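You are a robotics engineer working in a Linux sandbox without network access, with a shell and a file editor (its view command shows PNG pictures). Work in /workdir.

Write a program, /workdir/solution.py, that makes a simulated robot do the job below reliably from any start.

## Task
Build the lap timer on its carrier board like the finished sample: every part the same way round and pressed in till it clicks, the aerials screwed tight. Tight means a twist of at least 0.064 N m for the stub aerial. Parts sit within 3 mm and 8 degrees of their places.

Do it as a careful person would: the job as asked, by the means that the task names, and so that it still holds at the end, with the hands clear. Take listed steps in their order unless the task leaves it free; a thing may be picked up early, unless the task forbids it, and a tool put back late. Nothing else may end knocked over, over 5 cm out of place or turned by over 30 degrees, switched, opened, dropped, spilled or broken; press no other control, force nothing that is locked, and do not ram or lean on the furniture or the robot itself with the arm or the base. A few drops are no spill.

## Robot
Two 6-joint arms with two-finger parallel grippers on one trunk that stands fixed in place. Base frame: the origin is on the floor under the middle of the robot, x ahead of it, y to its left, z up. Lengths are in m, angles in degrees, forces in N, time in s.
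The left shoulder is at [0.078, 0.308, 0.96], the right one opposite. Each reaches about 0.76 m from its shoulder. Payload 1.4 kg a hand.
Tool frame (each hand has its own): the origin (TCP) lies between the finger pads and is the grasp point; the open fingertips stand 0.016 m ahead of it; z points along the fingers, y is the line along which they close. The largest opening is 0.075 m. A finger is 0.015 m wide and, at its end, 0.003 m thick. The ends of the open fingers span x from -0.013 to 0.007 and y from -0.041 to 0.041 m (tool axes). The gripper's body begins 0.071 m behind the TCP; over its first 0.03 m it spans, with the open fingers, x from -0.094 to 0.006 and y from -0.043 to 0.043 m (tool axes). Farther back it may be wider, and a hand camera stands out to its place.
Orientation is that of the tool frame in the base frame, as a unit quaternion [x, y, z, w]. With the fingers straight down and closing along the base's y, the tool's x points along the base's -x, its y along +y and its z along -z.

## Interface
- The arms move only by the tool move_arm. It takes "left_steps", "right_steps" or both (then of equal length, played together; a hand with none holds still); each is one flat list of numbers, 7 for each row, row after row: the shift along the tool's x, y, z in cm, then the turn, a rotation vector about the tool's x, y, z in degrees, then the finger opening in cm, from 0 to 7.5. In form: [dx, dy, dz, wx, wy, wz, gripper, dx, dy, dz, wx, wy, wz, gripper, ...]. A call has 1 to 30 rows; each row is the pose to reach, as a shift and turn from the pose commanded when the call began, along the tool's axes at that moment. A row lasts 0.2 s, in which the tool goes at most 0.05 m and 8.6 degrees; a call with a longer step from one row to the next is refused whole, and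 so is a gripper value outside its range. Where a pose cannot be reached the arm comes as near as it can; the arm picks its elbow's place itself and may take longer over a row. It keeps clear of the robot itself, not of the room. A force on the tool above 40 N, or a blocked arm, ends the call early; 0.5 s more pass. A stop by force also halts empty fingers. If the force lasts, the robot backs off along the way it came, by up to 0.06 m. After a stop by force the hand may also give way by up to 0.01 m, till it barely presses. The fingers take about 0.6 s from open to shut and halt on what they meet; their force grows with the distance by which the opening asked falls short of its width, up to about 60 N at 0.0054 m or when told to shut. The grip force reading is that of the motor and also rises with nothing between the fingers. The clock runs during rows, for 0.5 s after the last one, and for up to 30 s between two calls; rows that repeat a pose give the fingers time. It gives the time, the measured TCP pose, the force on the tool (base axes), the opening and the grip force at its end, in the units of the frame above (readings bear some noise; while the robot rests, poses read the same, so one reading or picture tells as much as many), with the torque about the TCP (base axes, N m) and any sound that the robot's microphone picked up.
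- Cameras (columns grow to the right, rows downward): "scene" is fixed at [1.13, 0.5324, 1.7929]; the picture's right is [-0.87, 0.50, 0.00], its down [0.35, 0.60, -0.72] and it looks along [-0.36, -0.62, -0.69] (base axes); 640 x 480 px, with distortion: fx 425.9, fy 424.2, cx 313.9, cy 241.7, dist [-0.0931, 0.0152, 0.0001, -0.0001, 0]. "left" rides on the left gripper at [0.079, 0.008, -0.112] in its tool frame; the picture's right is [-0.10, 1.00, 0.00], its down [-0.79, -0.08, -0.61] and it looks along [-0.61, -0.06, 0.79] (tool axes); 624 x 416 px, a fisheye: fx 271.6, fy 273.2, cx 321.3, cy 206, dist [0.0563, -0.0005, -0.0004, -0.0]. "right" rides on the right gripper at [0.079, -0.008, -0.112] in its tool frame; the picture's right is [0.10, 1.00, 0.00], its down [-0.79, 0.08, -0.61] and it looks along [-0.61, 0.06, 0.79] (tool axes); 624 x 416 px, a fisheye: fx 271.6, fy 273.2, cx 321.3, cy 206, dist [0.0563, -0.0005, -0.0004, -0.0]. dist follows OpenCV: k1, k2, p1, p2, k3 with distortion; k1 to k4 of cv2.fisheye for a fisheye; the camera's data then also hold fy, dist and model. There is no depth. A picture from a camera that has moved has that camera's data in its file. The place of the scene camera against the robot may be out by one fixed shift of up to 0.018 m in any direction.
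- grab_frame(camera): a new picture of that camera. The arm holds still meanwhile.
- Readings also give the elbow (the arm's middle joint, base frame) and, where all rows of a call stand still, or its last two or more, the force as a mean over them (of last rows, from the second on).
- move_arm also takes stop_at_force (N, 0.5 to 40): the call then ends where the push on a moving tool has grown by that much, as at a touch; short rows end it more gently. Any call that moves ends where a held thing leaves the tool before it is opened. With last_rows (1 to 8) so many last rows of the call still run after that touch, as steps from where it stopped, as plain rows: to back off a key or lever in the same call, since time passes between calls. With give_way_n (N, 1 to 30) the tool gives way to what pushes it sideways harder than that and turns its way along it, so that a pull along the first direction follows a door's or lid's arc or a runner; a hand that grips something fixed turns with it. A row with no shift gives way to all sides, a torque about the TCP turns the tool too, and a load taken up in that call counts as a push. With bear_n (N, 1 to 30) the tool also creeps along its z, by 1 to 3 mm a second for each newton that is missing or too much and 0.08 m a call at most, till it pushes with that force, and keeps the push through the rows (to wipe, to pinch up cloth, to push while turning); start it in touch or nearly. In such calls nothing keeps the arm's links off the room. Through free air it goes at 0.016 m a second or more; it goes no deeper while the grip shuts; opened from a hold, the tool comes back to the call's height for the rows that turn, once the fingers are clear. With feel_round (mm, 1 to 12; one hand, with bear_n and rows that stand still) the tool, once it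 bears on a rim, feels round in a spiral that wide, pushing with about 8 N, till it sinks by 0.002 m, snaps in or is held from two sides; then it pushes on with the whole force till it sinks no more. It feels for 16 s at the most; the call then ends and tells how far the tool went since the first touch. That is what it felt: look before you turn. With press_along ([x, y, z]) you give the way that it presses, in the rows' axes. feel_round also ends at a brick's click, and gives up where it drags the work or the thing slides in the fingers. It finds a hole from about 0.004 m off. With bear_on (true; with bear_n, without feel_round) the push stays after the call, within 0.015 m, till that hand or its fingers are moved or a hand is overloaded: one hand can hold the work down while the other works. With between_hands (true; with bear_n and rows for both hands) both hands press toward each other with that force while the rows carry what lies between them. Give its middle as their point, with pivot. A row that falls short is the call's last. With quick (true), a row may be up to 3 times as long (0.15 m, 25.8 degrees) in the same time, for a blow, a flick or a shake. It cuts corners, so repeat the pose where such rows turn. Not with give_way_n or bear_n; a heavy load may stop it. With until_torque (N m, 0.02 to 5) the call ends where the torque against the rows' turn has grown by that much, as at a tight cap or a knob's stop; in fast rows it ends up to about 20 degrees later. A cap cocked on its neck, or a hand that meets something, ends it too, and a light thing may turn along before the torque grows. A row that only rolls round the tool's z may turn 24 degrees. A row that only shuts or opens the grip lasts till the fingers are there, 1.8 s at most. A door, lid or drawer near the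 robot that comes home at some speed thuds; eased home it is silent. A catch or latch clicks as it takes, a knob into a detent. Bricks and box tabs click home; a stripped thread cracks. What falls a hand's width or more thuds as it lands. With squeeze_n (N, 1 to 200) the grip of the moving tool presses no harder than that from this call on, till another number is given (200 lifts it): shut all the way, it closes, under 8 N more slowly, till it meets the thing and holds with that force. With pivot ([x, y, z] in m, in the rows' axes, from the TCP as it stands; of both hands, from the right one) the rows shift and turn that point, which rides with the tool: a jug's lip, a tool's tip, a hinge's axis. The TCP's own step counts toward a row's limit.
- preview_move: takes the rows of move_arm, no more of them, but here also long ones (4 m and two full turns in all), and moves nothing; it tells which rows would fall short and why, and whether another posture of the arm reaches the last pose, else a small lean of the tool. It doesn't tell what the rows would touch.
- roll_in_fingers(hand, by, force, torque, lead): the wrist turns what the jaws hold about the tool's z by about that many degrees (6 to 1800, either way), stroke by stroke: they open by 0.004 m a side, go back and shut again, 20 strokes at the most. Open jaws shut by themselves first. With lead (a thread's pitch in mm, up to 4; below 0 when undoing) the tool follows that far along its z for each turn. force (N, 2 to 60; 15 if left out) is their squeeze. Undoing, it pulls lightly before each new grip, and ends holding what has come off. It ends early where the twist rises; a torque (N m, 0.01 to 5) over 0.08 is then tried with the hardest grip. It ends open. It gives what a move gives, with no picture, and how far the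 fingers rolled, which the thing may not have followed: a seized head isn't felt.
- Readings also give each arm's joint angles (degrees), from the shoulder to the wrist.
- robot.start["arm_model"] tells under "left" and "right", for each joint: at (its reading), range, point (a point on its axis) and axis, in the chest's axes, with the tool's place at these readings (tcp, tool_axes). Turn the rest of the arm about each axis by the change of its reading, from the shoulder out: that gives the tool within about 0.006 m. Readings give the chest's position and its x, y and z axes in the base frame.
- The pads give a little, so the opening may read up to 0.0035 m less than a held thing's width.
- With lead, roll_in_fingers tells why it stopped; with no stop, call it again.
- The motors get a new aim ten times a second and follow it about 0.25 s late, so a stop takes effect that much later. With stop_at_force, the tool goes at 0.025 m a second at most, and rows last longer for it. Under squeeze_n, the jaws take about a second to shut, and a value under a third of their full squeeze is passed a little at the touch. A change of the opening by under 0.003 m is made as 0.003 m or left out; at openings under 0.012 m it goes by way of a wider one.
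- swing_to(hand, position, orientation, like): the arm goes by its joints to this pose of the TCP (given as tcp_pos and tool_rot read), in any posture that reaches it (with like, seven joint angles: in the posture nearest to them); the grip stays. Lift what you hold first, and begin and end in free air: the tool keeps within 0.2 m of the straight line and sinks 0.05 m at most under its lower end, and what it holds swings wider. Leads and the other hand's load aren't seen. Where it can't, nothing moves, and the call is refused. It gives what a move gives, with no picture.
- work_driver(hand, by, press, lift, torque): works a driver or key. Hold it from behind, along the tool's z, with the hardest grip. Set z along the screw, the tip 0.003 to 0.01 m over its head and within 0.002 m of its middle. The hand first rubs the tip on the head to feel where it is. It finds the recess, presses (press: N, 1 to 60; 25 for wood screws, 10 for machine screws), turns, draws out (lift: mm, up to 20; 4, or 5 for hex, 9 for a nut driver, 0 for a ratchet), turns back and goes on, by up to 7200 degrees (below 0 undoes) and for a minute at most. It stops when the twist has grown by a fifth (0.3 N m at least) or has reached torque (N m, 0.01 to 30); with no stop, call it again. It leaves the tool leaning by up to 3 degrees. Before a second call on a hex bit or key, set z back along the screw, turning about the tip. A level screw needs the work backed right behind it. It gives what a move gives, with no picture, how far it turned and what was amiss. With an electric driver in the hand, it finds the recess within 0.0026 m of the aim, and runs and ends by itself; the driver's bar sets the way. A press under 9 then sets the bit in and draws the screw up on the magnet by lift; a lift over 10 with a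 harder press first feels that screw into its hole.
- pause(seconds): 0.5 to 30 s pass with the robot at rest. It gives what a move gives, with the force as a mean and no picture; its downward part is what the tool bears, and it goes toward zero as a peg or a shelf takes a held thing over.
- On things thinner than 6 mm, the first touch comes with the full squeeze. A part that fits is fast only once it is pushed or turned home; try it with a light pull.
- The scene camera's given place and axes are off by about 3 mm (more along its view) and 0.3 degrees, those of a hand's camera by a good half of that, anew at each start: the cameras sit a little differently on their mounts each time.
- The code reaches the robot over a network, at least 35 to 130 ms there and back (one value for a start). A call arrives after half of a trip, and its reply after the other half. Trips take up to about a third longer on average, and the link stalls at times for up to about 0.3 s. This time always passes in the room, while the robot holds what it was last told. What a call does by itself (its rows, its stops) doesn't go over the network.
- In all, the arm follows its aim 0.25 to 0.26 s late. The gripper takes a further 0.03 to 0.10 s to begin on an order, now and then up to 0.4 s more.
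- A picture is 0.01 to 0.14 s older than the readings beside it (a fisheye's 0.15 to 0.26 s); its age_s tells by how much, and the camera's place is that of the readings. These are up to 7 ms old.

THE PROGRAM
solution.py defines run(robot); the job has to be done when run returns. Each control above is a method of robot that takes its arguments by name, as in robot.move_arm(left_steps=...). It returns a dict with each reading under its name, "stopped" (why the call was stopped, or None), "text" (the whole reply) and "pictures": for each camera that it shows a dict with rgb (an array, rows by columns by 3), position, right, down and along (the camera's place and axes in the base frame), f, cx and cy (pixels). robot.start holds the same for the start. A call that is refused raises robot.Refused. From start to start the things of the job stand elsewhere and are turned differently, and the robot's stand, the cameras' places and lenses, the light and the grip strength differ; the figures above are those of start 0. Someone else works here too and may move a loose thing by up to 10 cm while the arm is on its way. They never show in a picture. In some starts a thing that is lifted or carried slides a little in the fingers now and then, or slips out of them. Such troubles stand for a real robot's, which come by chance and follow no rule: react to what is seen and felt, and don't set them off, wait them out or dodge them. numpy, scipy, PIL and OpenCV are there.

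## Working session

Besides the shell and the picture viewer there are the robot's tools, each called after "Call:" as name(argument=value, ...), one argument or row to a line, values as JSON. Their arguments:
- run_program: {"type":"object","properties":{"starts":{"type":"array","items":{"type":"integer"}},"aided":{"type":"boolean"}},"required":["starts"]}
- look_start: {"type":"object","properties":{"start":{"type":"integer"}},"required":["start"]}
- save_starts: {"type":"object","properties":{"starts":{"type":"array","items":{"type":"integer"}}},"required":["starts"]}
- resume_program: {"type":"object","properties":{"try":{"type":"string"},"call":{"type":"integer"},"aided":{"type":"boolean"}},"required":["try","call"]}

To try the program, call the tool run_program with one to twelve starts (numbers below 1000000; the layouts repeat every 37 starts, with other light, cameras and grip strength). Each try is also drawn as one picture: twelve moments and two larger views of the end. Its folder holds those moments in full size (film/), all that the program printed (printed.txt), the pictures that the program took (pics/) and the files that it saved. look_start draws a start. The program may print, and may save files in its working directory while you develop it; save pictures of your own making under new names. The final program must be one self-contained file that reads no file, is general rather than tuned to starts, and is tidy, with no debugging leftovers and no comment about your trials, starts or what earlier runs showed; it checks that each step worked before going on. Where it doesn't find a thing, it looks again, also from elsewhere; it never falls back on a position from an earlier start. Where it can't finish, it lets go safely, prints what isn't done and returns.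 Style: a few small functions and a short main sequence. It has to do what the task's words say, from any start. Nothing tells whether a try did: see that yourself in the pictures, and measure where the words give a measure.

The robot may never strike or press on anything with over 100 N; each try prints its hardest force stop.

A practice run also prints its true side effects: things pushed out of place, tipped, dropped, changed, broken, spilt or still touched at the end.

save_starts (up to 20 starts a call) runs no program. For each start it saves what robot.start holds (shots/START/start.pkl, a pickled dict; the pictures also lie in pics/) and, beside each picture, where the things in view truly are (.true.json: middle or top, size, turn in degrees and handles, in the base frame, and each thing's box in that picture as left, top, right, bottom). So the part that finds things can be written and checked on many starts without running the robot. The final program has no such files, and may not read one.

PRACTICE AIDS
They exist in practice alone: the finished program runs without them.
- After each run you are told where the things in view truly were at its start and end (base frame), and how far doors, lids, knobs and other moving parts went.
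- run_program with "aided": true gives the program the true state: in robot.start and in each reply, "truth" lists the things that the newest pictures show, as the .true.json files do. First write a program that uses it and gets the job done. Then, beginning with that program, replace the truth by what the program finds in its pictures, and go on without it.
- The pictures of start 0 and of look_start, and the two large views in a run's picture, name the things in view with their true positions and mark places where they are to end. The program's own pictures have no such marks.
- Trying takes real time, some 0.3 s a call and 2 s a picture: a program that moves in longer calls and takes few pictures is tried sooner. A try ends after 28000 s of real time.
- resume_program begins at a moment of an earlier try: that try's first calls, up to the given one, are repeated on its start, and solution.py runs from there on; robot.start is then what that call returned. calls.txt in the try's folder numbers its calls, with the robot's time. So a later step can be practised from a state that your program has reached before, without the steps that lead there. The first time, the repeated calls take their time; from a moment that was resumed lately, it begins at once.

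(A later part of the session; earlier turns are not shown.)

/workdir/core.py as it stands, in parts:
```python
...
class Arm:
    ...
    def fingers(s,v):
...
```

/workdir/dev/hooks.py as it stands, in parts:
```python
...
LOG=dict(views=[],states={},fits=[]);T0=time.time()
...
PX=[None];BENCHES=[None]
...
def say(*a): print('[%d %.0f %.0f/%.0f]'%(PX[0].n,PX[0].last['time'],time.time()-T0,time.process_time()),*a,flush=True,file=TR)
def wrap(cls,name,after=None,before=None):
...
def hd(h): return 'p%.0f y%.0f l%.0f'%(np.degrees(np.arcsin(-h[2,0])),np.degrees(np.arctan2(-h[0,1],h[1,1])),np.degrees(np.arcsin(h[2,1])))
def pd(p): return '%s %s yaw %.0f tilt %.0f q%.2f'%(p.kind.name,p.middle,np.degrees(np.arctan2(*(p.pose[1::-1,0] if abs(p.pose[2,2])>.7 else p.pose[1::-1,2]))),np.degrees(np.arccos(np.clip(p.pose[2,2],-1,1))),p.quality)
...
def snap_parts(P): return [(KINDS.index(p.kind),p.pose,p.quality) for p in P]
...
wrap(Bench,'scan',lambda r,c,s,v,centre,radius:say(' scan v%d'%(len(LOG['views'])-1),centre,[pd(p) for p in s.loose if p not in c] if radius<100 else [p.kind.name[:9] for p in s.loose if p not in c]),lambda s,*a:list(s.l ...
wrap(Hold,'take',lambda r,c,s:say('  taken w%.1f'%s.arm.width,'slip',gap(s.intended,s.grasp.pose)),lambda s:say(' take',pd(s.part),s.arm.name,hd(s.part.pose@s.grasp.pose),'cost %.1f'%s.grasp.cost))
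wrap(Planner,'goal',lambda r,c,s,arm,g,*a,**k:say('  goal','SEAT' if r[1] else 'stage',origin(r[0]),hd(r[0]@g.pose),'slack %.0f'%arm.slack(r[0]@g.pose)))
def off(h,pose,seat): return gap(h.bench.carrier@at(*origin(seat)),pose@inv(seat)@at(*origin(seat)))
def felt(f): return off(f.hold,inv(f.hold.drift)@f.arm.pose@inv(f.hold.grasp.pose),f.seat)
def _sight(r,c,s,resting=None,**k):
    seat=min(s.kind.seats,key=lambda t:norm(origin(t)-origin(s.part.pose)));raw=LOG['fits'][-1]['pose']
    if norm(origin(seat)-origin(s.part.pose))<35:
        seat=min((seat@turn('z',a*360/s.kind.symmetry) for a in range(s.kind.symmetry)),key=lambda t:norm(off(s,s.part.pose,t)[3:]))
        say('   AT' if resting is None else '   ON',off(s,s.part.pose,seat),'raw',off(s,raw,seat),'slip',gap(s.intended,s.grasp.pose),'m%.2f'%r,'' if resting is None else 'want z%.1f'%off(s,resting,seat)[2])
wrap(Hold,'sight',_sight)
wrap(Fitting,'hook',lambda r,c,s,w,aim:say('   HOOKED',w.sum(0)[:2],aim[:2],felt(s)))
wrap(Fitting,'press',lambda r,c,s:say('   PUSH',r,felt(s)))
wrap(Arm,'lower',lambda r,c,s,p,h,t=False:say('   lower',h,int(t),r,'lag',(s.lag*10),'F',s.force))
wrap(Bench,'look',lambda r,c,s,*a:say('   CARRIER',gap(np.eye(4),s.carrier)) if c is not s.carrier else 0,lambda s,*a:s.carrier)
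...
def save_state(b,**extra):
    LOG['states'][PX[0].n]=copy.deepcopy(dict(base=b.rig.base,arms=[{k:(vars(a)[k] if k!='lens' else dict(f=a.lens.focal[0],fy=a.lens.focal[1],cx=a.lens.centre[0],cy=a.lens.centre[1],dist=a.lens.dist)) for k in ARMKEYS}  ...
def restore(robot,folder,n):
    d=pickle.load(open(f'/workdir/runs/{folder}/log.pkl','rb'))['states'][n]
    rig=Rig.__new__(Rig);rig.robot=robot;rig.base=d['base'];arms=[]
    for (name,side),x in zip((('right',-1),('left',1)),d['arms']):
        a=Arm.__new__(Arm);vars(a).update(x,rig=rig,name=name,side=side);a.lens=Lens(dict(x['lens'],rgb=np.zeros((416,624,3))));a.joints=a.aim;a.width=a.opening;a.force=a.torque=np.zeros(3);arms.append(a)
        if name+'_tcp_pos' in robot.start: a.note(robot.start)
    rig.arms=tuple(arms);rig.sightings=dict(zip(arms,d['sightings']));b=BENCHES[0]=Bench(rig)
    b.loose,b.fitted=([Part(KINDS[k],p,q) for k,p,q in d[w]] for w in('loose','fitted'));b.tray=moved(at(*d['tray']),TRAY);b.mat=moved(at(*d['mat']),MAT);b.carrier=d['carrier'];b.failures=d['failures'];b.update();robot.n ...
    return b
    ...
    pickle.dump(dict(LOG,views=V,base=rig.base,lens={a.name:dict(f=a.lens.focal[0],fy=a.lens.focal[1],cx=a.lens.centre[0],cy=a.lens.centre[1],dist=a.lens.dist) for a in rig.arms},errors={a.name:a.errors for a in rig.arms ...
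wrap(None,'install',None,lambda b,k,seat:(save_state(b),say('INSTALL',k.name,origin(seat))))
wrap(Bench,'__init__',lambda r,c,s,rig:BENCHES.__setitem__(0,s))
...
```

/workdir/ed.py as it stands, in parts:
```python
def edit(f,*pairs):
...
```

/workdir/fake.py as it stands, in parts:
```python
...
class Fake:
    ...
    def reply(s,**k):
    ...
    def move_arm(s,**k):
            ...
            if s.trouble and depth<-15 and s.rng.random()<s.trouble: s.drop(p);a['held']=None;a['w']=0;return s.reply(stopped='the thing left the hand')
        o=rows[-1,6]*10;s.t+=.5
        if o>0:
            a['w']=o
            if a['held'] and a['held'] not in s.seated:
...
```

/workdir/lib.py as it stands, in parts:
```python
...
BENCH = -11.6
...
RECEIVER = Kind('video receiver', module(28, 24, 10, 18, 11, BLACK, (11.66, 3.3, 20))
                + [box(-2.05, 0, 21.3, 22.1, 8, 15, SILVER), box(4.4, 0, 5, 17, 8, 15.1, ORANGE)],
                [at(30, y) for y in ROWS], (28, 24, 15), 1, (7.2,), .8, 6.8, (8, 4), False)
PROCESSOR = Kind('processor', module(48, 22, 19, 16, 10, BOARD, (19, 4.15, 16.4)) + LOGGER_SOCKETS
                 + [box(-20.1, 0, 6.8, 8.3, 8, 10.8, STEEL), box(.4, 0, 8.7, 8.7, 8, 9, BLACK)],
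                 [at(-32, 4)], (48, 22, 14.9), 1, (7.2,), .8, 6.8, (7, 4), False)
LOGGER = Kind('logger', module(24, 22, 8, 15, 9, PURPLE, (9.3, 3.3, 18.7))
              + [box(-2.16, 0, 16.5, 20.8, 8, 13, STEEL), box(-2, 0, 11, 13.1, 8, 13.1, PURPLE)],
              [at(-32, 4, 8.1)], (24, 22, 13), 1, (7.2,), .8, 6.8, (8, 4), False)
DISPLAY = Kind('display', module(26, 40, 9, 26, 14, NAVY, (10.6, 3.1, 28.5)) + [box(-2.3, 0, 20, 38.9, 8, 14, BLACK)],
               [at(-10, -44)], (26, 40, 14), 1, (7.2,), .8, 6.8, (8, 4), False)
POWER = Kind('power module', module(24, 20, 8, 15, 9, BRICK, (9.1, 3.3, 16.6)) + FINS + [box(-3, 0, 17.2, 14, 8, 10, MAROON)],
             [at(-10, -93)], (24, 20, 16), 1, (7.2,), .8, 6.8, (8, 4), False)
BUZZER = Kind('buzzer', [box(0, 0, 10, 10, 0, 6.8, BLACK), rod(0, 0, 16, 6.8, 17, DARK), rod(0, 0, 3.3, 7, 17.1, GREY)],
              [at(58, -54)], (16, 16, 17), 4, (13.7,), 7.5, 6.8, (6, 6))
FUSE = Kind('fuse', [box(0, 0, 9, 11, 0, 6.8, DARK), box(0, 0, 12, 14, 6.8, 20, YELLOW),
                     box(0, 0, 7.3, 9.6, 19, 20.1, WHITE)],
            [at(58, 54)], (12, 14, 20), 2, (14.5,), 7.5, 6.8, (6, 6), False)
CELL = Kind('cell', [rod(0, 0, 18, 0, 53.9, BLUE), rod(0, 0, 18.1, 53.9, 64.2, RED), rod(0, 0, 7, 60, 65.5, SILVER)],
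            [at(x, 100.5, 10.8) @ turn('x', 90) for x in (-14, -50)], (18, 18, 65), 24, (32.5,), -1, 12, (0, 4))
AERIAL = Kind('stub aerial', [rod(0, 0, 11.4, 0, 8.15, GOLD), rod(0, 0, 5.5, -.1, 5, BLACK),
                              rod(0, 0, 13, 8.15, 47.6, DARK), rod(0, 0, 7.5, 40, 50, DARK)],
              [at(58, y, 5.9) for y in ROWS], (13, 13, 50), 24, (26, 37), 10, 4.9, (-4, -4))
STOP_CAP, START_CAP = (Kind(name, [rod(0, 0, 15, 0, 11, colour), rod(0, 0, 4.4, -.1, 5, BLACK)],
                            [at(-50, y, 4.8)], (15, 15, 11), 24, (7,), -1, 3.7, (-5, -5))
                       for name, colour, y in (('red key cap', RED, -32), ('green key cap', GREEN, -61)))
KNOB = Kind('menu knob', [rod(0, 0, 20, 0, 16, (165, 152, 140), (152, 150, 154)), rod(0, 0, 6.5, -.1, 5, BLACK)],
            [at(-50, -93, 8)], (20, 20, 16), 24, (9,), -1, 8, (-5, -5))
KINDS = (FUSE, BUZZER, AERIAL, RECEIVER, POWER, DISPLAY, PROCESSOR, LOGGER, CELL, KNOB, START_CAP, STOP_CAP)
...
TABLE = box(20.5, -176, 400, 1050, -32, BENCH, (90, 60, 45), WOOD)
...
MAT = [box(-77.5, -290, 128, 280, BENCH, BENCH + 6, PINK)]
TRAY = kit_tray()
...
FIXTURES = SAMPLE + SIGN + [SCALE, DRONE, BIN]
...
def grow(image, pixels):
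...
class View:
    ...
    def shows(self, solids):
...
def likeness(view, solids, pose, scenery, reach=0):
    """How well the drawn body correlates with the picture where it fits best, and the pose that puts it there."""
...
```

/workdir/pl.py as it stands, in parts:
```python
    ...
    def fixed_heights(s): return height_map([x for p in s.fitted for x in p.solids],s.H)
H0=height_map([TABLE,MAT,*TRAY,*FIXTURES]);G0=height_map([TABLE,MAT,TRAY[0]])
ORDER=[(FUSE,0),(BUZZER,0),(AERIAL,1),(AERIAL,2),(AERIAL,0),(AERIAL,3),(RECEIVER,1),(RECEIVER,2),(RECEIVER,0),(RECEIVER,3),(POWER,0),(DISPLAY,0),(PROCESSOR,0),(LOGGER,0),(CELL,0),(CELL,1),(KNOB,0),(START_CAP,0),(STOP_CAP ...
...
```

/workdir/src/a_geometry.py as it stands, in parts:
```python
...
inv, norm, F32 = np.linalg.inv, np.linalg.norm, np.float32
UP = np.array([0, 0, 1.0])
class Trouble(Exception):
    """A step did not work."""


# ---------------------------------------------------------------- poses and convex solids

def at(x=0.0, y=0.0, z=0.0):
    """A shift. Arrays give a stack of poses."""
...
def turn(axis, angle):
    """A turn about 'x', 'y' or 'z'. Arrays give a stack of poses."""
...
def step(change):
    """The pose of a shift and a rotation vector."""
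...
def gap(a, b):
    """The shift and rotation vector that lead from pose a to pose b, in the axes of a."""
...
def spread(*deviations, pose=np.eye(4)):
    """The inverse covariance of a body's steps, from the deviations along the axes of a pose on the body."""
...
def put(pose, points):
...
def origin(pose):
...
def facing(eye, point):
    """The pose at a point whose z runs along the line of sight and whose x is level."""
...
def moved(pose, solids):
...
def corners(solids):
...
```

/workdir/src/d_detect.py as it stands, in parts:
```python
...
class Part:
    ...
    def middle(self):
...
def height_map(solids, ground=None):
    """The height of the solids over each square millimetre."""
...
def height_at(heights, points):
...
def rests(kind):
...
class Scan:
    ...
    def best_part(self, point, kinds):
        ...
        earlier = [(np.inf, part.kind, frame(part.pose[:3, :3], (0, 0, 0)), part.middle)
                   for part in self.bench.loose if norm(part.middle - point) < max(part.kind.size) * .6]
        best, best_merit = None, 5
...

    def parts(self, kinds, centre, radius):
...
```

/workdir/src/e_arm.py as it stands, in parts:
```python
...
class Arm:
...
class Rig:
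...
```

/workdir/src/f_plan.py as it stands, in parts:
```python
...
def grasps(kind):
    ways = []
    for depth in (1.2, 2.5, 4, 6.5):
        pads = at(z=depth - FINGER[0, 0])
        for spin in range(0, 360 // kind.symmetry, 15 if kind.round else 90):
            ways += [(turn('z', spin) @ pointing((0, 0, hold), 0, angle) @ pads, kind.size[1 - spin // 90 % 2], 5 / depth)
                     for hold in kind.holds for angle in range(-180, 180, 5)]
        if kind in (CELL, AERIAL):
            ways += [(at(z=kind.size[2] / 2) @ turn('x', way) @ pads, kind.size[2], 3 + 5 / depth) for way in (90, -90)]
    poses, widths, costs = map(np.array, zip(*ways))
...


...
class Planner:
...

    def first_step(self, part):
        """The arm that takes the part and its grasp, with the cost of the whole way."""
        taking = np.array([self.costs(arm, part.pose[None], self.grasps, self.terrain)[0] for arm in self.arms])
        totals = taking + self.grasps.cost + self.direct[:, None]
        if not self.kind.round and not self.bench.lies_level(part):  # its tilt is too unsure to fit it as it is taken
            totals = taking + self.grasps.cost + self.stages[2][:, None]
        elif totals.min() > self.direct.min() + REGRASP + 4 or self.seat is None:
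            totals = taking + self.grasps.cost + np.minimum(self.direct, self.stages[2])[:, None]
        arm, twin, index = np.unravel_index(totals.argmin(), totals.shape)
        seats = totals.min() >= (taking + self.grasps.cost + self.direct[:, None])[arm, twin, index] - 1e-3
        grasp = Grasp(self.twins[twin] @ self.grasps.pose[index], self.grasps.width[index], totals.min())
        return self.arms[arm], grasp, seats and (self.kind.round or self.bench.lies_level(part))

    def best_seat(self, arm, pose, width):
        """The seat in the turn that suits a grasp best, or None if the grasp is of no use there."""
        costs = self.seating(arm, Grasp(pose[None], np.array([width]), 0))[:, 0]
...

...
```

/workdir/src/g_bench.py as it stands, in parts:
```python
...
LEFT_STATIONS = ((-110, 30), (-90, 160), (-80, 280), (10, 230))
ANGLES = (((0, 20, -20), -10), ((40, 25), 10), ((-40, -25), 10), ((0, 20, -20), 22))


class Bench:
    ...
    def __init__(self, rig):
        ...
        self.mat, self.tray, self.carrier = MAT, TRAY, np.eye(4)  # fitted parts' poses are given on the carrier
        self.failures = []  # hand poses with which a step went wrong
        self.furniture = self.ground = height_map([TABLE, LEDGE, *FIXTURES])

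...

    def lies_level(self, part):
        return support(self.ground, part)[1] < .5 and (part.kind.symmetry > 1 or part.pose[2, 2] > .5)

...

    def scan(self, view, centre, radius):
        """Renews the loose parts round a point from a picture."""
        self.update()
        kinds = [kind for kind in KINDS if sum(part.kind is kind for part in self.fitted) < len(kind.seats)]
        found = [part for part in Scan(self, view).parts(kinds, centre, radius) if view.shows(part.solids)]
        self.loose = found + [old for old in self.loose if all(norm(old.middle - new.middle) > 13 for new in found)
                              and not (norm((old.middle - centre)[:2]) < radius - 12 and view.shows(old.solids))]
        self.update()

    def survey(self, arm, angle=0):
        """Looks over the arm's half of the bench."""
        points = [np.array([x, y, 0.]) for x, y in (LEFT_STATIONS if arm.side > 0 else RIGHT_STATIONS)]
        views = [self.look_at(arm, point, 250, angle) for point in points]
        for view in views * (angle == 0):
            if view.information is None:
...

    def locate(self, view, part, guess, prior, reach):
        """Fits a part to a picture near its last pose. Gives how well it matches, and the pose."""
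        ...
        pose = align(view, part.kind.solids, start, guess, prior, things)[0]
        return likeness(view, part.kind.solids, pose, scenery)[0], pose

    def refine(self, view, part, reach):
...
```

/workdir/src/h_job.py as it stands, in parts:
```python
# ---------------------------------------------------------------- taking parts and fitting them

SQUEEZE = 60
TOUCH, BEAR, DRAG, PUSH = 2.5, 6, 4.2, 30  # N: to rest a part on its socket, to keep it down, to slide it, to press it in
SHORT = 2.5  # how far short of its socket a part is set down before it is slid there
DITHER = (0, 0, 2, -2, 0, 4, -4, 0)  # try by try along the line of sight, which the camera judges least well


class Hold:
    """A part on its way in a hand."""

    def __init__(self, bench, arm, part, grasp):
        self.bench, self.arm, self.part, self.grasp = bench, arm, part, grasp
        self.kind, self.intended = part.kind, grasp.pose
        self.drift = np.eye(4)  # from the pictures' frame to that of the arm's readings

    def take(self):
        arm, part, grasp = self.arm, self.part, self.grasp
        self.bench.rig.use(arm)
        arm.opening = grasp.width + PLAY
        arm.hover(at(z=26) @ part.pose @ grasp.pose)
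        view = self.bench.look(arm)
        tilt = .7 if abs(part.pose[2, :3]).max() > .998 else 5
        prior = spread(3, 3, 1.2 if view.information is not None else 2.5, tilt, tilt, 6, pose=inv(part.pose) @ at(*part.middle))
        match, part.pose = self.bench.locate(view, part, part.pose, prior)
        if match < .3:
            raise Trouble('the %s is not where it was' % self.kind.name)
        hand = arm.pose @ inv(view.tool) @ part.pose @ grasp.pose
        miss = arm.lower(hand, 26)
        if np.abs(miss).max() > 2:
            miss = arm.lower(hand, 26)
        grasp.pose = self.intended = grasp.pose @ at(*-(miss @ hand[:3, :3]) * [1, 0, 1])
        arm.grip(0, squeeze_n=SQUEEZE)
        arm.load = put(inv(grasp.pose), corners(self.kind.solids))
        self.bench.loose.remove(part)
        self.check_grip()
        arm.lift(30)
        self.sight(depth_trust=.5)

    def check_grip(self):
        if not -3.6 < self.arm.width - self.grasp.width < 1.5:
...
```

```bash
cd /workdir && export OMP_NUM_THREADS=1 OPENBLAS_NUM_THREADS=1 && cat > e1.py <<'EOF'
from ed import edit
edit('src/f_plan.py',
('    def first_step','    def best_seat'),
'''    def first_step(self, part):
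        """The arm that takes the part, its grasp with the cost of the whole way, and whether it is to be fitted so."""
        taking = np.array([self.costs(arm, part.pose[None], self.grasps, self.terrain)[0] for arm in self.arms])
        sure_of_tilt = self.kind.round or self.bench.lies_level(part)
        totals, fits = taking + self.grasps.cost + np.where(sure_of_tilt, self.direct[:, None], np.inf), True
        if totals.min() >= self.direct.min() + REGRASP + 4:
            staged = taking + self.grasps.cost + self.stages[2][:, None]
            totals, fits = (staged, False) if staged.min() < totals.min() else (totals, True)
        arm, twin, index = np.unravel_index(totals.argmin(), totals.shape)
        return self.arms[arm], Grasp(self.twins[twin] @ self.grasps.pose[index], self.grasps.width[index], totals.min()), fits

''',
'"""The seat in the turn that suits a grasp best, or None if the grasp is of no use there."""',
'"""The turn on its seat that suits a part in this grasp best, or None if the grasp is of no use there."""',
"    for depth in (1.2, 2.5, 4, 6.5):","    for depth, cost in ((1.2, 12), (2.5, 2), (4, 1.25), (6.5, .8)):",
"kind.size[1 - spin // 90 % 2], 5 / depth)","kind.size[1 - spin // 90 % 2], cost)",
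"kind.size[2], 3 + 5 / depth)","kind.size[2], cost + 3)",
)
edit('src/d_detect.py',
"for part in self.bench.loose if norm(part.middle - point) < max(part.kind.size) * .6]",
"for part in self.bench.loose if part.kind in kinds and norm(part.middle - point) < max(part.kind.size) * .6]",
)
edit('src/g_bench.py',
"ANGLES = (((0, 20, -20), -10), ((40, 25), 10), ((-40, -25), 10), ((0, 20, -20), 22))\n",
"ALL_STATIONS = [(x, y) for x in (-110, 10) for y in range(-545, 380, 115)]\n"
"ANGLES = (((0, 20, -20), -10), ((40, 25), 10), ((-40, -25), 10), ((0, 20, -20), 30))  # yaws and least pitch of a look\n",
"        self.failures = []  # hand poses with which a step went wrong\n",
"        self.failures = []  # hand poses with which a step went wrong\n"
"        self.missed = []  # parts that were not where they seemed to be\n",
"    def lies_level",
'''    def seats_left(self, kind):
        return len(kind.seats) - sum(part.kind is kind for part in self.fitted)

    def loose_of(self, kind):
        return [part for part in self.loose if part.kind is kind]

    def lies_level''',
('    def scan(','    def survey'),
'''    def scan(self, view, centre, radius):
        """Renews the loose parts round a point from a picture. Gives those that it shows."""
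        self.update()
        found = Scan(self, view).parts([kind for kind in KINDS if self.seats_left(kind)], centre, radius)
        for known, doubted in ((self.fitted, 2), (self.missed, .5 * (radius > 60))):
            found = [new for new in found if new.quality > doubted
                     or all(part.kind is not new.kind or norm(part.middle - new.middle) > 20 for part in known)]
        found = [part for part in found if view.shows(part.solids)]
        self.loose = found + [old for old in self.loose if all(norm(old.middle - new.middle) > 13 for new in found)
                              and not (norm((old.middle - centre)[:2]) < radius - 12 and view.shows(old.solids))]
        self.update()
        return found

''',
'''    def survey(self, arm, angle=0):
        """Looks over the arm's half of the bench."""''','''    def survey(self, arm):
        """Looks over the arm's half of the bench."""''',
"self.look_at(arm, point, 250, angle) for point in points]\n        for view in views * (angle == 0):",
"self.look_at(arm, point, 250) for point in points]\n        for view in views:",
'''    def locate(''',
'''    def search(self, kind, angle):
        """Looks all over the bench till a part of this kind turns up; first where one is likeliest."""
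        lost = [part.middle[:2] for part in self.missed if part.kind is kind] or [np.array([-100, 250])]
        surplus = [part for part in self.loose if len(self.loose_of(part.kind)) > self.seats_left(part.kind)]
        looks = [(*part.middle[:2], 170, 60) for part in sorted(surplus, key=lambda part: part.quality)]
        looks += [(*point, 240, 125) for point in sorted(ALL_STATIONS, key=lambda point: norm(point - lost[-1]))]
        for x, y, distance, radius in looks:
            point = np.array([x, y, 0.])
            self.scan(self.look_at(self.rig.arm_near(point), point, distance, angle), point, radius)
            if self.loose_of(kind):
                return
        raise Missing('no loose %s was found' % kind.name)

    def spot(self, part, arm, angle):
        """The part as a close look shows it now. If it has gone, a wider look follows."""
        centre, angle = part.middle, 3 - angle if part.kind is BUZZER else angle
        found = [new for new in self.scan(self.look_at(arm, centre, 170, angle), centre, 60) if new.kind is part.kind]
        if found:
            return min(found, key=lambda new: norm(new.middle - centre))
        self.loose = [other for other in self.loose if other is not part]
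        self.scan(self.look_at(arm, centre, 250, angle + 1), centre, 125)
        self.missed.append(part)
        raise Trouble('the %s is not where it was' % part.kind.name)

    def locate(''',
'''        return likeness(view, part.kind.solids, pose, scenery)[0], pose
''','''        spins = np.arange(-45, 45, 5) if part.kind is BUZZER else np.zeros(1)  # only its small plug shows its turn
        matches = [likeness(view, part.kind.solids, pose @ turn('z', spin), scenery)[0] for spin in spins]
        best = np.argmax(matches - np.abs(spins) * 1e-4)
        return matches[best], pose @ turn('z', spins[best])
''',
)
edit('src/a_geometry.py',
'''    """A step did not work."""
''','''    """A step did not work."""


class Missing(Trouble):
    """A part is nowhere to be seen."""
''')
open('src/h_job.py','w').write('''# ---------------------------------------------------------------- taking parts and fitting them

SQUEEZE = 60
TOUCH, BEAR, DRAG = 2.5, 6, 4.2  # N: to rest a part on its socket, to keep it down, to slide it
SHORT = 2.5  # how far short of its socket a part is set down before it is slid there
DITHER = (0, 1, -1, 0)  # try by try: what the camera judges least well is varied
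THREAD, TIGHT = 1460, .09  # the turn that runs an aerial down to its stop, and the twist in N m that proves it tight


class Hold:
    """A part on its way in a hand."""

    def __init__(self, bench, arm, part, grasp):
        self.bench, self.arm, self.part, self.grasp = bench, arm, part, grasp
        self.kind, self.planned, self.home = part.kind, grasp.pose, part.pose
        self.drift = np.eye(4)  # from the pictures' frame to that of the arm's readings

    def reach(self):
        """Brings the open fingers round the part, by a last look from just over it."""
        arm, part, grasp = self.arm, self.part, self.grasp
        self.bench.rig.use(arm)
        arm.opening = grasp.width + PLAY
        arm.hover(at(z=26) @ part.pose @ grasp.pose)
        view = self.bench.look(arm)
        if self.bench.refine(view, part, 10) < .4:
            raise Trouble('the %s does not lie as it did' % self.kind.name)
        grasp.pose = turn('z', -gap(self.home, part.pose)[5] * self.kind.round) @ grasp.pose
        hand = arm.pose @ inv(view.tool) @ part.pose @ grasp.pose
        miss = arm.lower(hand, 26)
        if 2 < np.abs(miss).max() < 5:
            miss = arm.lower(hand, 26)
        if np.abs(miss).max() > 5:
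            raise Trouble('the hand did not get down to the %s' % self.kind.name)
        grasp.pose = grasp.pose @ at(*-(miss @ hand[:3, :3]) * [1, 0, 1])

    def take(self):
        self.reach()
        self.arm.grip(0, squeeze_n=SQUEEZE)
        self.check_grip()
        if not self.comes_free():
            raise Trouble('the %s does not come up' % self.kind.name)
        self.bench.loose.remove(self.part)
        self.arm.load, self.arm.heard = put(inv(self.grasp.pose), corners(self.kind.solids)), ''
        self.arm.lift(22)
        self.sight(depth_trust=.5)

    def check_grip(self):
        if not -3.6 < self.arm.width - self.grasp.width < 1.5:
            raise Trouble('the hand does not hold the %s squarely' % self.kind.name)

    def comes_free(self):
        """Eases off and pulls lightly. Tells whether the hand rose."""
        self.arm.play(self.arm.joints, 10, rest=0)
        start = self.arm.pose
        self.arm.go(at(z=13) @ start, stride=6, rest=0)
        return self.arm.pose[2, 3] - start[2, 3] > 4

    def find(self, view):
        """Fits the part in the fingers to a picture; more freely if it seems to have slid."""
        expected, pads = view.tool @ inv(self.grasp.pose), self.grasp.pose @ at(z=12)
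        self.part.pose = expected
        match, seen = self.bench.locate(view, self.part, expected, spread(2, .7, 2, 1, 3, 1, pose=pads), 6)
        for tilt in (0, 12, -12) * (match < .6):
            self.part.pose = guess = expected @ pads @ turn('y', tilt) @ inv(pads)
            other = self.bench.locate(view, self.part, guess, spread(5, .7, 5, 1, 8, 1, pose=pads), 18)
            match, seen = other if other[0] > match + .1 else (match, seen)
        return match, seen

    def sight(self, resting=None, depth_trust=.15):
        """Measures the part in the fingers. Gives how the arm's readings stand against the picture.

        A picture tells little of the part's distance; the height of the pose in which it is resting tells more.
        """
        arm, part = self.arm, self.part
        self.check_grip()
        part.pose = arm.pose @ inv(self.grasp.pose)
        view = self.bench.look(arm, [part])
        expected, (match, seen) = view.tool @ inv(self.grasp.pose), self.find(view)
        if match < .25:
            raise Trouble('the %s has shifted in the fingers' % self.kind.name)
        spin = gap(expected, seen)[5] * (self.kind is BUZZER)
        axes = facing(view.camera, put(expected, [0, 0, self.kind.size[2] / 2]))
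        change = gap(axes, seen @ turn('z', -spin) @ inv(expected) @ axes)
        change *= np.where(abs(change) > 5, 1, [1, 1, depth_trust, .5, .5, .5])
        change[2:] *= np.clip((match - .3) / .3, 0, 1)
        if resting is not None and view.information is not None:
            too_low = resting[2, 3] - (axes @ step(change) @ inv(axes) @ expected)[2, 3]
            change[2] += too_low * (abs(too_low) < 4) * axes[2, 2] / (axes[2, 2] ** 2 + .06)
        part.pose = axes @ step(change) @ inv(axes) @ expected @ turn('z', spin)
        self.grasp.pose = inv(part.pose) @ view.tool
        return arm.pose @ inv(view.tool)

    def rough_grasp(self):
        """The grasp to plan with: the planned one unless the part lies quite otherwise in the fingers."""
        return self.planned if norm(gap(self.planned, self.grasp.pose) / [4, 4, 4, 8, 8, 8]) < 1 else self.grasp.pose

    def hand(self, pose):
        return self.drift @ pose @ self.grasp.pose

    def let_go(self):
        self.arm.grip(max(self.arm.opening, self.arm.width + PLAY * (self.arm.opening == 0)))
        self.arm.load = np.zeros((0, 3))
        self.arm.lift(20, 10)
        self.arm.rise()

    def set_down(self, planner):
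        """Lays the part on the best free spot, or else back where it was."""
        pose = planner.best_stage(self.arm, self.rough_grasp(), self.grasp.width)
        if pose is None:
            self.grasp.pose, pose = self.planned, planner.best_stage(self.arm, self.planned, self.grasp.width)
        self.drift, self.part.pose = np.eye(4), self.home if pose is None else pose
        self.arm.hover(at(z=9) @ self.hand(self.part.pose))
        self.arm.lower(at(z=-5) @ self.hand(self.part.pose), 16, True)
        self.let_go()
        self.bench.loose.append(self.part)

    def abandon(self, planner):
        """Frees the hand after a mishap, and notes where to look for the part."""
        arm, part = self.arm, self.part
        if part not in self.bench.loose:
            for _ in range(3):
                with suppress(Trouble):
                    if arm.width > 3 and self.comes_free():
                        return self.set_down(planner)
            tips = put(arm.pose, [0, 0, 12])
            part.pose = at(*tips[:2], max(height_at(self.bench.ground, tips), BENCH)) @ rests(self.kind)[0]
            self.bench.loose.append(part)
        self.let_go()


class Fitting:
    """A held part's way into its seat. The soft arm is steered by the forces that it is to put on the part's foot."""

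    def __init__(self, hold, seat, terrain):
        self.hold, self.arm, self.kind, self.seat, self.terrain = hold, hold.arm, hold.kind, seat, terrain
        self.hollow, self.twist = min(self.kind.lean) < 0, 0
        points = corners(moved(seat, self.kind.solids))
        foot = points[points[:, 2] < points[:, 2].min() + .2]
        self.centre = (foot.min(0) + foot.max(0)) / 2
        self.foot = (foot - self.centre) * (.3 if self.hollow else 1)
        self.across = facing(seat @ hold.grasp.pose @ self.arm.mount(self.arm.errors), self.centre)[:3, 0]
        self.away = np.cross(UP, self.across)

    def pose(self, shift=0, lean=np.zeros(3), twist=0.0):
        """The part at the socket's mouth, leant along a level vector so that its lowest edge is at the rim."""
        attitude = step(np.r_[0, 0, 0, np.cross(UP, lean)]) @ turn('z', twist + self.twist)
        place = self.centre + shift + UP * (self.kind.rim - put(attitude, self.foot)[:, 2].min())
        return self.hold.bench.carrier @ at(*place) @ attitude @ at(*-self.centre) @ self.seat

    def pushing(self, pose, force):
        return self.arm.pushing(self.hold.hand(pose), put(self.hold.drift @ pose @ inv(self.seat), self.centre), force)

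    def hindrance(self, poses):
        """What speaks against the hand's poses with the part in these."""
        hands = np.array(poses) @ self.hold.grasp.pose
        return self.terrain.cost(hands, self.hold.grasp.width).clip(0, 80) + (6 - self.arm.slack(hands)).clip(0) ** 2

    def ways_in(self):
        """The pairs of level ways along which the part can be slid into its socket, the best first."""
        signs = [np.c_[[a, b]] for a in (1, -1) for b in (1, -1)]
        pairs = [sign * self.away for sign in signs[::3]] if self.hollow else [sign * np.eye(3)[:2] for sign in signs]
        pairs = [ways * np.c_[np.not_equal(self.kind.lean, 0)] for ways in pairs]
        costs = self.hindrance([self.pose(-SHORT * ways.sum(0), self.kind.lean @ ways) for ways in pairs])
        return [pairs[i] for i in np.argsort(costs) if costs[i] < costs.min() + 8]

    def gauge(self, ways):
        """Takes the part's measure over the socket and, resting on the rim, beside it."""
        hold, aside = self.hold, self.across * np.copysign(SHORT, self.across @ ways.sum(0))
        self.arm.hover(at(z=5) @ hold.hand(self.pose(aside, self.kind.lean @ ways)))
        hold.drift = hold.sight()
        if self.hindrance([self.pose(-UP * self.kind.rim)])[0] >= 80:
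            raise Trouble('the %s cannot go in as it is held' % self.kind.name)
        if self.kind is not CELL:
            beside = self.pose(aside, self.kind.lean @ ways)
            self.arm.lower(hold.hand(beside), 8, True)
            self.arm.play(self.pushing(beside, -TOUCH * UP), 4)
            hold.sight(beside)
            self.arm.play(self.arm.joints, 10, rest=0)
            self.arm.go(at(z=6) @ self.arm.pose, stride=6, rest=0)

    def hook(self, ways, aim):
        """Sets the dipped edge into the socket, slides it to one wall and along that to the next, and rights the part."""
        short, lean, along_wall = ways * SHORT / (1 + self.hollow), self.kind.lean @ ways, ways[1] + ways[0] / 3
        moves = [(self.pose(aim - short.sum(0), lean), 0), (self.pose(aim - short[1], lean), ways[0]),
                 (self.pose(aim, lean), along_wall / norm(along_wall))]
        wiggle = 4 if self.kind is BUZZER else 1.5
        moves += [(self.pose(aim, lean * share, twist * wiggle), ways.sum(0) * share / 4)
                  for share, twist in ((.7, 0), (.35, 0), (0, 1), (0, -1), (0, 0))]
        self.arm.lower(self.hold.hand(moves[0][0]), 8, True)
        self.arm.sweep([self.pushing(pose, DRAG * way - BEAR * UP) for pose, way in moves], (6, 6, 6, 3, 2, 2, 3, 2))

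    def enter(self, attempt):
        """Brings the part into the mouth of its socket, each time in another way."""
        pairs, self.twist = self.ways_in(), 6 * DITHER[attempt] * (self.kind is BUZZER)
        self.gauge(pairs[attempt % len(pairs)])
        self.hook(pairs[attempt % len(pairs)], 2 * DITHER[attempt] * self.away)

    def press(self, force, rocking):
        """Presses ever harder, rocking the part by so many degrees, and eases off. Tells whether it has clicked."""
        home, count = -UP * self.kind.rim, 20 if rocking else 9
        leans = turn('z', np.arange(count) * 36)[:, :3, 0] * rocking
        forces = np.linspace(BEAR + 2 * rocking, force, count)
        commands = [self.pushing(self.pose(home, lean), -push * UP) for lean, push in zip(leans, forces)]
        self.arm.sweep([*commands, self.pushing(self.pose(home), 0 * UP)], [2] + [1] * (count - 1) + [6])
        return 'snap' in self.arm.heard or 'click' in self.arm.heard

    def plug(self):
        """Presses the part in. Tells whether it clicked."""
        for attempt in range(len(DITHER)):
            if attempt == 0 or self.hold.comes_free():
                self.enter(attempt)
            if self.press(21, 0) or self.press(28, 3):
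                return True
        if self.hold.comes_free():
            raise Trouble('the %s did not go into its socket' % self.kind.name)
        return False

    def start_thread(self):
        for attempt in range(len(DITHER)):
            self.enter(attempt)
            self.hold.sight()
            if -1 < self.hold.part.pose[2, 3] - self.seat[2, 3] < self.kind.rim - 1.3:
                return
            self.hold.comes_free()
        raise Trouble('the aerial did not go onto its stud')

    def screw(self):
        """Screws the aerial on, stroke by stroke. Tells whether it stood the twist that makes it tight."""
        self.start_thread()
        arm, poses = self.arm, [self.pose(UP * (2 - self.kind.rim), twist=-angle) for angle in range(0, 125, 5)]
        poses = poses[:max(np.argmax(np.r_[self.hindrance(poses), np.inf] > 14), 5)]
        turned = 0
        while turned < THREAD + 900:
            down = turned >= THREAD
            stroke = poses if down else poses[:(THREAD - turned) // 5 + 1]
            commands = [self.pushing(pose, -UP * (1 if turned > 200 else 4)) for pose in stroke]
            options = dict(swing=4, until_torque=TIGHT) if down else {}
            arm.play(commands, rest=0, squeeze_n=40 if down else 22, **options)
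            if down and arm.stopped:
                return True
            turned += 5 * (len(stroke) - 1) * (not arm.stopped) or 5
            arm.play(self.pushing(stroke[-1], 0 * UP), 30, rest=0)
            arm.grip(self.hold.grasp.width + PLAY + 3, rest=0)
            arm.play([arm.solve(self.hold.hand(pose)) for pose in stroke[::-1]], rest=0)
            arm.grip(0, squeeze_n=40 if turned >= THREAD else 22, rest=0)
            self.hold.check_grip()
        return False


# ---------------------------------------------------------------- the job

# Parts at the back come first, while the hand still has room there.
ORDER = [(FUSE, 0), (BUZZER, 0), *[(kind, row) for kind in (AERIAL, RECEIVER) for row in (1, 2, 0, 3)],
         *[(kind, 0) for kind in (POWER, DISPLAY, PROCESSOR, LOGGER, CELL)], (CELL, 1), (KNOB, 0), (START_CAP, 0), (STOP_CAP, 0)]
PATIENCE = 6500  # seconds after which nothing new is begun


def choose(bench, kind, seat):
    """The loose part of this kind that is easiest to bring to the seat, and the arm to look at it with."""
    plans = [(part, *Planner(bench, kind, seat, [part]).first_step(part)) for part in bench.loose_of(kind)]
    part, arm, grasp, _ = min(plans, key=lambda plan: min(plan[2].cost, 200) - 8 * min(plan[0].quality, .6))
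    return part, arm if grasp.cost < np.inf else bench.rig.arm_near(part.middle)


def in_the_way(bench, part, seat, cost):
    """A loose part that has to be cleared away before this one can go to the seat, if any."""
    for other in bench.loose:
        from_part, from_seat = (norm((other.middle - point)[:2]) for point in (part.middle, origin(seat)))
        if other is not part and (from_seat < 25 or cost > BLOCKED and min(from_part, from_seat) < 80):
            if from_seat < 25 or Planner(bench, part.kind, seat, [part, other]).first_step(part)[1].cost < cost - 15:
                return other


def carry(bench, planner, part, seat):
    """Takes a part and fits it or lays it down on its way. Tells whether it is on its seat now."""
    arm, grasp, fits = planner.first_step(part)
    if grasp.cost == np.inf:
        raise Trouble('the %s cannot be gripped as it lies' % part.kind.name)
    hold, hand = Hold(bench, arm, part, grasp), part.pose @ grasp.pose
    try:
        hold.take()
        twin = planner.best_seat(arm, hold.rough_grasp(), grasp.width) if fits else None
        if twin is None:
            hold.set_down(planner)
            return False
        fitting, hand = Fitting(hold, seat @ twin, planner.at_seat), seat @ twin @ grasp.pose
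        fast = fitting.screw() if part.kind is AERIAL else fitting.plug()
    except Exception:
        bench.failures.append(hand)
        hold.abandon(planner)
        raise
    bench.fitted.append(Part(part.kind, seat @ twin, fast))
    bench.update()
    hold.let_go()
    return True


def advance(bench, kind, seat, angle):
    """Makes one move toward filling a seat. Tells whether it is filled now."""
    if not bench.loose_of(kind):
        bench.search(kind, angle)
    part = bench.spot(*choose(bench, kind, bench.carrier @ seat), angle)
    planner = Planner(bench, kind, bench.carrier @ seat, [part])
    arm, grasp, _ = planner.first_step(part)
    other = in_the_way(bench, part, planner.seat, grasp.cost)
    if other:
        part, reserved = bench.spot(other, bench.rig.arm_near(other.middle), angle), grow(height_map(part.solids), 70) > -100
        planner = Planner(bench, part.kind, None, [part], reserved)
    return carry(bench, planner, part, seat)


def install(bench, kind, seat, angle):
    """Fills a seat, looking from another side after each mishap. Tells whether that worked."""
    for _ in range(12):
        if bench.rig.time > PATIENCE:
            break
        try:
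            if advance(bench, kind, seat, angle):
                return True
        except Missing as trouble:
            print(trouble)
            break
        except Exception as trouble:
            print(trouble)
            angle += 1
    return False


def run(robot):
    bench, todo = Bench(Rig(robot)), list(ORDER)
    try:
        for arm in bench.rig.arms:
            bench.rig.calibrate(arm)
            bench.survey(arm)
        for angle in range(3):
            for kind, row in list(todo):
                if (kind is not LOGGER or (PROCESSOR, 0) not in todo) and install(bench, kind, kind.seats[row], angle):
                    todo.remove((kind, row))
        for arm in bench.rig.arms:
            arm.park()
    except Trouble as trouble:
        print(trouble)
    undone = [kind.name + ' not fitted' for kind, _ in todo]
    undone += [part.kind.name + ' not proved fast' for part in bench.fitted if not part.quality]
    print('Not done: ' + ', '.join(undone) if undone else 'The lap timer is built.')
''')
edit('dev/hooks.py',
"say('  taken w%.1f'%s.arm.width,'slip',gap(s.intended,s.grasp.pose))","say('  taken w%.1f'%s.arm.width,'slip',gap(s.planned,s.grasp.pose))",
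("wrap(Planner,'goal'","def off("),
"""wrap(Planner,'best_seat',lambda r,c,s,arm,g,w:say('  goal SEAT',None if r is None else (hd(s.seat@r@g),'slack %.0f'%arm.slack(s.seat@r@g))))
wrap(Planner,'best_stage',lambda r,c,s,arm,g,w:say('  goal stage',None if r is None else (origin(r),hd(r@g),'slack %.0f'%arm.slack(r@g))))
wrap(Hold,'comes_free',lambda r,c,s:say('   FREE',r,'%.1f'%(s.arm.pose[2,3]-c)),lambda s:s.arm.pose[2,3])
wrap(Hold,'abandon',None,lambda s,p:say('  ABANDON w%.1f'%s.arm.width,origin(s.arm.pose)))
wrap(Hold,'find',lambda r,c,s,v:LOG.__setitem__('last',r))
wrap(Bench,'search',None,lambda s,k,a:say(' SEARCH',k.name,a))
wrap(None,'in_the_way',lambda r,c,*a:r and say(' BLOCKER',pd(r),a[-1]))
def print(*a,file=None,**k):
    import builtins
    if file: return builtins.print(*a,file=file,**k)
    e=sys.exc_info()[1]
    say('TROUBLE' if e else 'RESULT',*a,'' if e is None or isinstance(e,Trouble) else 'Error '+traceback.format_exc()[-900:])
    if not e: builtins.print(*a)
def truth_near(b,p):
    T=[t for t in PX[0].truth or [] if t['name']==NAMES[KINDS.index(p.kind)]]
    t=min(T,key=lambda t:norm(put(b.rig.base,np.multiply(t['centre'],1e3))-p.middle),default=None)
    return t and (put(b.rig.base,np.multiply(t['centre'],1e3)),t['yaw'],t['tilt'])
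NAMES=['yellow fuse','round buzzer','stub aerial','video receiver module','red power module','blue display module','green processor module','purple logger module','round cell','menu knob','green key cap','red key cap']
""",
("def _sight(","wrap(Hold,'sight'"),
"""def _sight(r,c,s,resting=None,**k):
    seat=min(s.kind.seats,key=lambda t:norm(origin(t)-origin(s.part.pose)));m,raw=LOG['last']
    if norm(origin(seat)-origin(s.part.pose))<35 and not k:
        seat=min((seat@turn('z',a*360/s.kind.symmetry) for a in range(s.kind.symmetry)),key=lambda t:norm(off(s,s.part.pose,t)[3:]))
        say('   AT' if resting is None else '   ON',off(s,s.part.pose,seat),'raw',off(s,raw,seat),'slip',gap(s.planned,s.grasp.pose),'m%.2f'%m,'' if resting is None else 'want z%.1f'%off(s,resting,seat)[2])
    if s.kind is BUZZER: say('   SPIN',pd(s.part),truth_near(s.bench,s.part))
""",
"wrap(Fitting,'press',lambda r,c,s:say('   PUSH',r,felt(s)))",
"wrap(Fitting,'press',lambda r,c,s,*a:say('   PUSH',a[0],r,felt(s)))\nwrap(Fitting,'screw',lambda r,c,s:say('   SCREWED',r,felt(s),truth_near(s.hold.bench,s.hold.part)))",
",'F',s.force))","))",
"a.force=a.torque=np.zeros(3);","a.heard='';",
"rig.robot=robot;","rig.robot=robot;rig.time=0;",
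"failures=b.failures,","failures=b.failures,missed=snap_parts(b.missed),",
"b.failures=d['failures'];","b.failures=d['failures'];b.missed=[Part(KINDS[k],p,q) for k,p,q in d['missed']];",
"wrap(None,'install',None,lambda b,k,seat:(save_state(b),say('INSTALL',k.name,origin(seat))))",
"wrap(None,'install',None,lambda b,k,seat,a:say('INSTALL',k.name,origin(seat)))\nwrap(None,'advance',None,lambda b,*a:save_state(b))",
)
edit('fake.py',"[TABLE,MAT,TRAY[0]]","[TABLE,*MAT,TRAY[0]]","[TABLE,MAT,*TRAY","[TABLE,*MAT,*TRAY",
"        o=rows[-1,6]*10;s.t+=.5\n","        o=rows[-1,6]*10;s.t+=.5\n        if 'until_torque' in k: return s.reply(stopped='torque')\n")
edit('pl.py',"[TABLE,MAT,*TRAY,*FIXTURES]","[TABLE,*MAT,*TRAY,*FIXTURES]","[TABLE,MAT,TRAY[0]]","[TABLE,*MAT,TRAY[0]]")
EOF
python e1.py && python build.py dev/hooks.py && (timeout 570 python fake.py 1 > f1.out 2>&1 & timeout 570 python fake.py 3 0.01 > f3.out 2>&1; wait); tail -5 f1.out f3.out; ./tr.sh fake1 | tail -50; ./tr.sh fake3 | tail -50
```

```text
1205 TROUBLE can't multiply sequence by non-int of type 'numpy.bool' Error planner, part, seat)
TypeError: can't multiply sequence by non-int of type 'numpy.bool'
1214 TROUBLE the stub aerial does not lie as it did 
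1214 INSTALL video receiver [30. -27. 0.]
1227 goal stage (array([-63. , -347. , -5.6]), 'p20 y-60 l0', 'slack 60')
1233 TROUBLE can't multiply sequence by non-int of type 'numpy.bool' Error planner, part, seat)
TypeError: can't multiply sequence by non-int of type 'numpy.bool'
1246 goal stage (array([-64. , -345. , -5.6]), 'p20 y30 l0', 'slack 57')
1252 TROUBLE can't multiply sequence by non-int of type 'numpy.bool' Error planner, part, seat)
TypeError: can't multiply sequence by non-int of type 'numpy.bool'
1265 goal stage (array([-61. , -351. , -5.6]), 'p20 y90 l0', 'slack 16')
1271 TROUBLE can't multiply sequence by non-int of type 'numpy.bool' Error planner, part, seat)
TypeError: can't multiply sequence by non-int of type 'numpy.bool'
1284 goal stage (array([-104. , -188. , -5.6]), 'p20 y120 l0', 'slack 12')
1290 TROUBLE can't multiply sequence by non-int of type 'numpy.bool' Error planner, part, seat)
TypeError: can't multiply sequence by non-int of type 'numpy.bool'
1303 goal stage (array([-104. , -188. , -5.6]), 'p20 y30 l0', 'slack 47')
1309 TROUBLE can't multiply sequence by non-int of type 'numpy.bool' Error planner, part, seat)
TypeError: can't multiply sequence by non-int of type 'numpy.bool'
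1322 goal stage (array([-113. , 34. , -11.6]), 'p20 y90 l0', 'slack 31')
1328 TROUBLE can't multiply sequence by non-int of type 'numpy.bool' Error planner, part, seat)
TypeError: can't multiply sequence by non-int of type 'numpy.bool'
1342 goal stage (array([-145. , -46. , -11.6]), 'p30 y-0 l0', 'slack 17')
1348 TROUBLE can't multiply sequence by non-int of type 'numpy.bool' Error planner, part, seat)
TypeError: can't multiply sequence by non-int of type 'numpy.bool'
1362 goal stage (array([-128. , -30. , -11.6]), 'p20 y120 l0', 'slack 36')
1368 TROUBLE can't multiply sequence by non-int of type 'numpy.bool' Error planner, part, seat)
TypeError: can't multiply sequence by non-int of type 'numpy.bool'
1381 goal stage (array([-112. , -20. , -11.6]), 'p20 y-60 l0', 'slack 14')
1387 TROUBLE can't multiply sequence by non-int of type 'numpy.bool' Error planner, part, seat)
TypeError: can't multiply sequence by non-int of type 'numpy.bool'
1400 goal stage (array([-112. , -16. , -11.6]), 'p20 y-0 l0', 'slack 32')
1406 TROUBLE can't multiply sequence by non-int of type 'numpy.bool' Error planner, part, seat)
TypeError: can't multiply sequence by non-int of type 'numpy.bool'
1419 goal stage (array([-103. , 77. , -11.6]), 'p20 y-0 l0', 'slack 25')
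1425 TROUBLE can't multiply sequence by non-int of type 'numpy.bool' Error planner, part, seat)
TypeError: can't multiply sequence by non-int of type 'numpy.bool'
1438 goal stage (array([-103. , 77. , -11.6]), 'p20 y90 l0', 'slack 28')
1444 TROUBLE can't multiply sequence by non-int of type 'numpy.bool' Error planner, part, seat)
TypeError: can't multiply sequence by non-int of type 'numpy.bool'
1444 INSTALL video receiver [30. 27. 0.]
1457 goal stage (array([-150. , -46. , -11.6]), 'p30 y-30 l0', 'slack 25')
1463 TROUBLE can't multiply sequence by non-int of type 'numpy.bool' Error planner, part, seat)
TypeError: can't multiply sequence by non-int of type 'numpy.bool'
1477 goal stage (array([-43. , 179. , -1.6]), 'p20 y60 l0', 'slack 38')
1483 TROUBLE can't multiply sequence by non-int of type 'numpy.bool' Error planner, part, seat)
TypeError: can't multiply sequence by non-int of type 'numpy.bool'
1496 goal stage (array([-43. , 179. , -1.6]), 'p20 y-90 l0', 'slack 43')
1502 TROUBLE can't multiply sequence by non-int of type 'numpy.bool' Error planner, part, seat)
TypeError: can't multiply sequence by non-int of type 'numpy.bool'
TypeError: can't multiply sequence by non-int of type 'numpy.bool'
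982 goal stage (array([-99.3, -58.5, -5.2]), 'p-0 y-120 l-0', 'slack 31')
984 <move_arm> {'stopped': 'the thing left the hand'}
989 TROUBLE can't multiply sequence by non-int of type 'numpy.bool' Error planner, part, seat)
TypeError: can't multiply sequence by non-int of type 'numpy.bool'
989 INSTALL stub aerial [58. 81. 5.9]
999 <move_arm> {'stopped': 'the thing left the hand'}
1003 TROUBLE the hand does not hold the stub aerial squarely 
1017 goal stage (array([-122. , -46. , -11.5]), 'p55 y75 l0', 'slack 36')
1023 TROUBLE can't multiply sequence by non-int of type 'numpy.bool' Error planner, part, seat)
TypeError: can't multiply sequence by non-int of type 'numpy.bool'
1037 goal stage (array([-113. , 55. , -11.5]), 'p15 y15 l0', 'slack 47')
1043 TROUBLE can't multiply sequence by non-int of type 'numpy.bool' Error planner, part, seat)
TypeError: can't multiply sequence by non-int of type 'numpy.bool'
1051 TROUBLE the stub aerial does not lie as it did 
1055 TROUBLE the stub aerial is not where it was 
1068 goal stage (array([-113. , 55. , -11.5]), 'p15 y-120 l0', 'slack 21')
1070 <move_arm> {'stopped': 'the thing left the hand'}
1075 TROUBLE can't multiply sequence by non-int of type 'numpy.bool' Error planner, part, seat)
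TypeError: can't multiply sequence by non-int of type 'numpy.bool'
1088 goal stage (array([-113. , 80. , -5.2]), 'p-30 y-90 l0', 'slack 21')
1089 <move_arm> {'stopped': 'the thing left the hand'}
1093 TROUBLE can't multiply sequence by non-int of type 'numpy.bool' Error planner, part, seat)
TypeError: can't multiply sequence by non-int of type 'numpy.bool'
1106 goal stage (array([-128. , 2. , -11.5]), 'p15 y-135 l0', 'slack 14')
1112 TROUBLE can't multiply sequence by non-int of type 'numpy.bool' Error planner, part, seat)
TypeError: can't multiply sequence by non-int of type 'numpy.bool'
1116 TROUBLE the stub aerial is not where it was 
1129 goal stage (array([-144. , -81. , -11.5]), 'p15 y60 l0', 'slack 13')
1135 TROUBLE can't multiply sequence by non-int of type 'numpy.bool' Error planner, part, seat)
TypeError: can't multiply sequence by non-int of type 'numpy.bool'
1139 TROUBLE the stub aerial is not where it was 
1152 goal stage (array([-113. , 80. , -5.2]), 'p-5 y90 l0', 'slack 13')
1158 TROUBLE can't multiply sequence by non-int of type 'numpy.bool' Error planner, part, seat)
TypeError: can't multiply sequence by non-int of type 'numpy.bool'
1158 INSTALL video receiver [30. -27. 0.]
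1172 goal stage (array([-145. , 116. , -11.6]), 'p40 y60 l0', 'slack 15')
1173 <move_arm> {'stopped': 'the thing left the hand'}
1177 TROUBLE can't multiply sequence by non-int of type 'numpy.bool' Error planner, part, seat)
TypeError: can't multiply sequence by non-int of type 'numpy.bool'
1188 TROUBLE the hand does not hold the video receiver squarely 
1202 goal stage (array([-68. , -184. , -5.6]), 'p35 y-0 l0', 'slack 40')
1208 TROUBLE can't multiply sequence by non-int of type 'numpy.bool' Error planner, part, seat)
TypeError: can't multiply sequence by non-int of type 'numpy.bool'
1222 goal stage (array([-106. , 183. , -1.6]), 'p20 y60 l0', 'slack 49')
1228 TROUBLE can't multiply sequence by non-int of type 'numpy.bool' Error planner, part, seat)
TypeError: can't multiply sequence by non-int of type 'numpy.bool'
1241 goal stage (array([-106. , 183. , -1.6]), 'p15 y-60 l0', 'slack 51')
1247 TROUBLE can't multiply sequence by non-int of type 'numpy.bool' Error planner, part, seat)
TypeError: can't multiply sequence by non-int of type 'numpy.bool'tail: option used in invalid context -- 5
```

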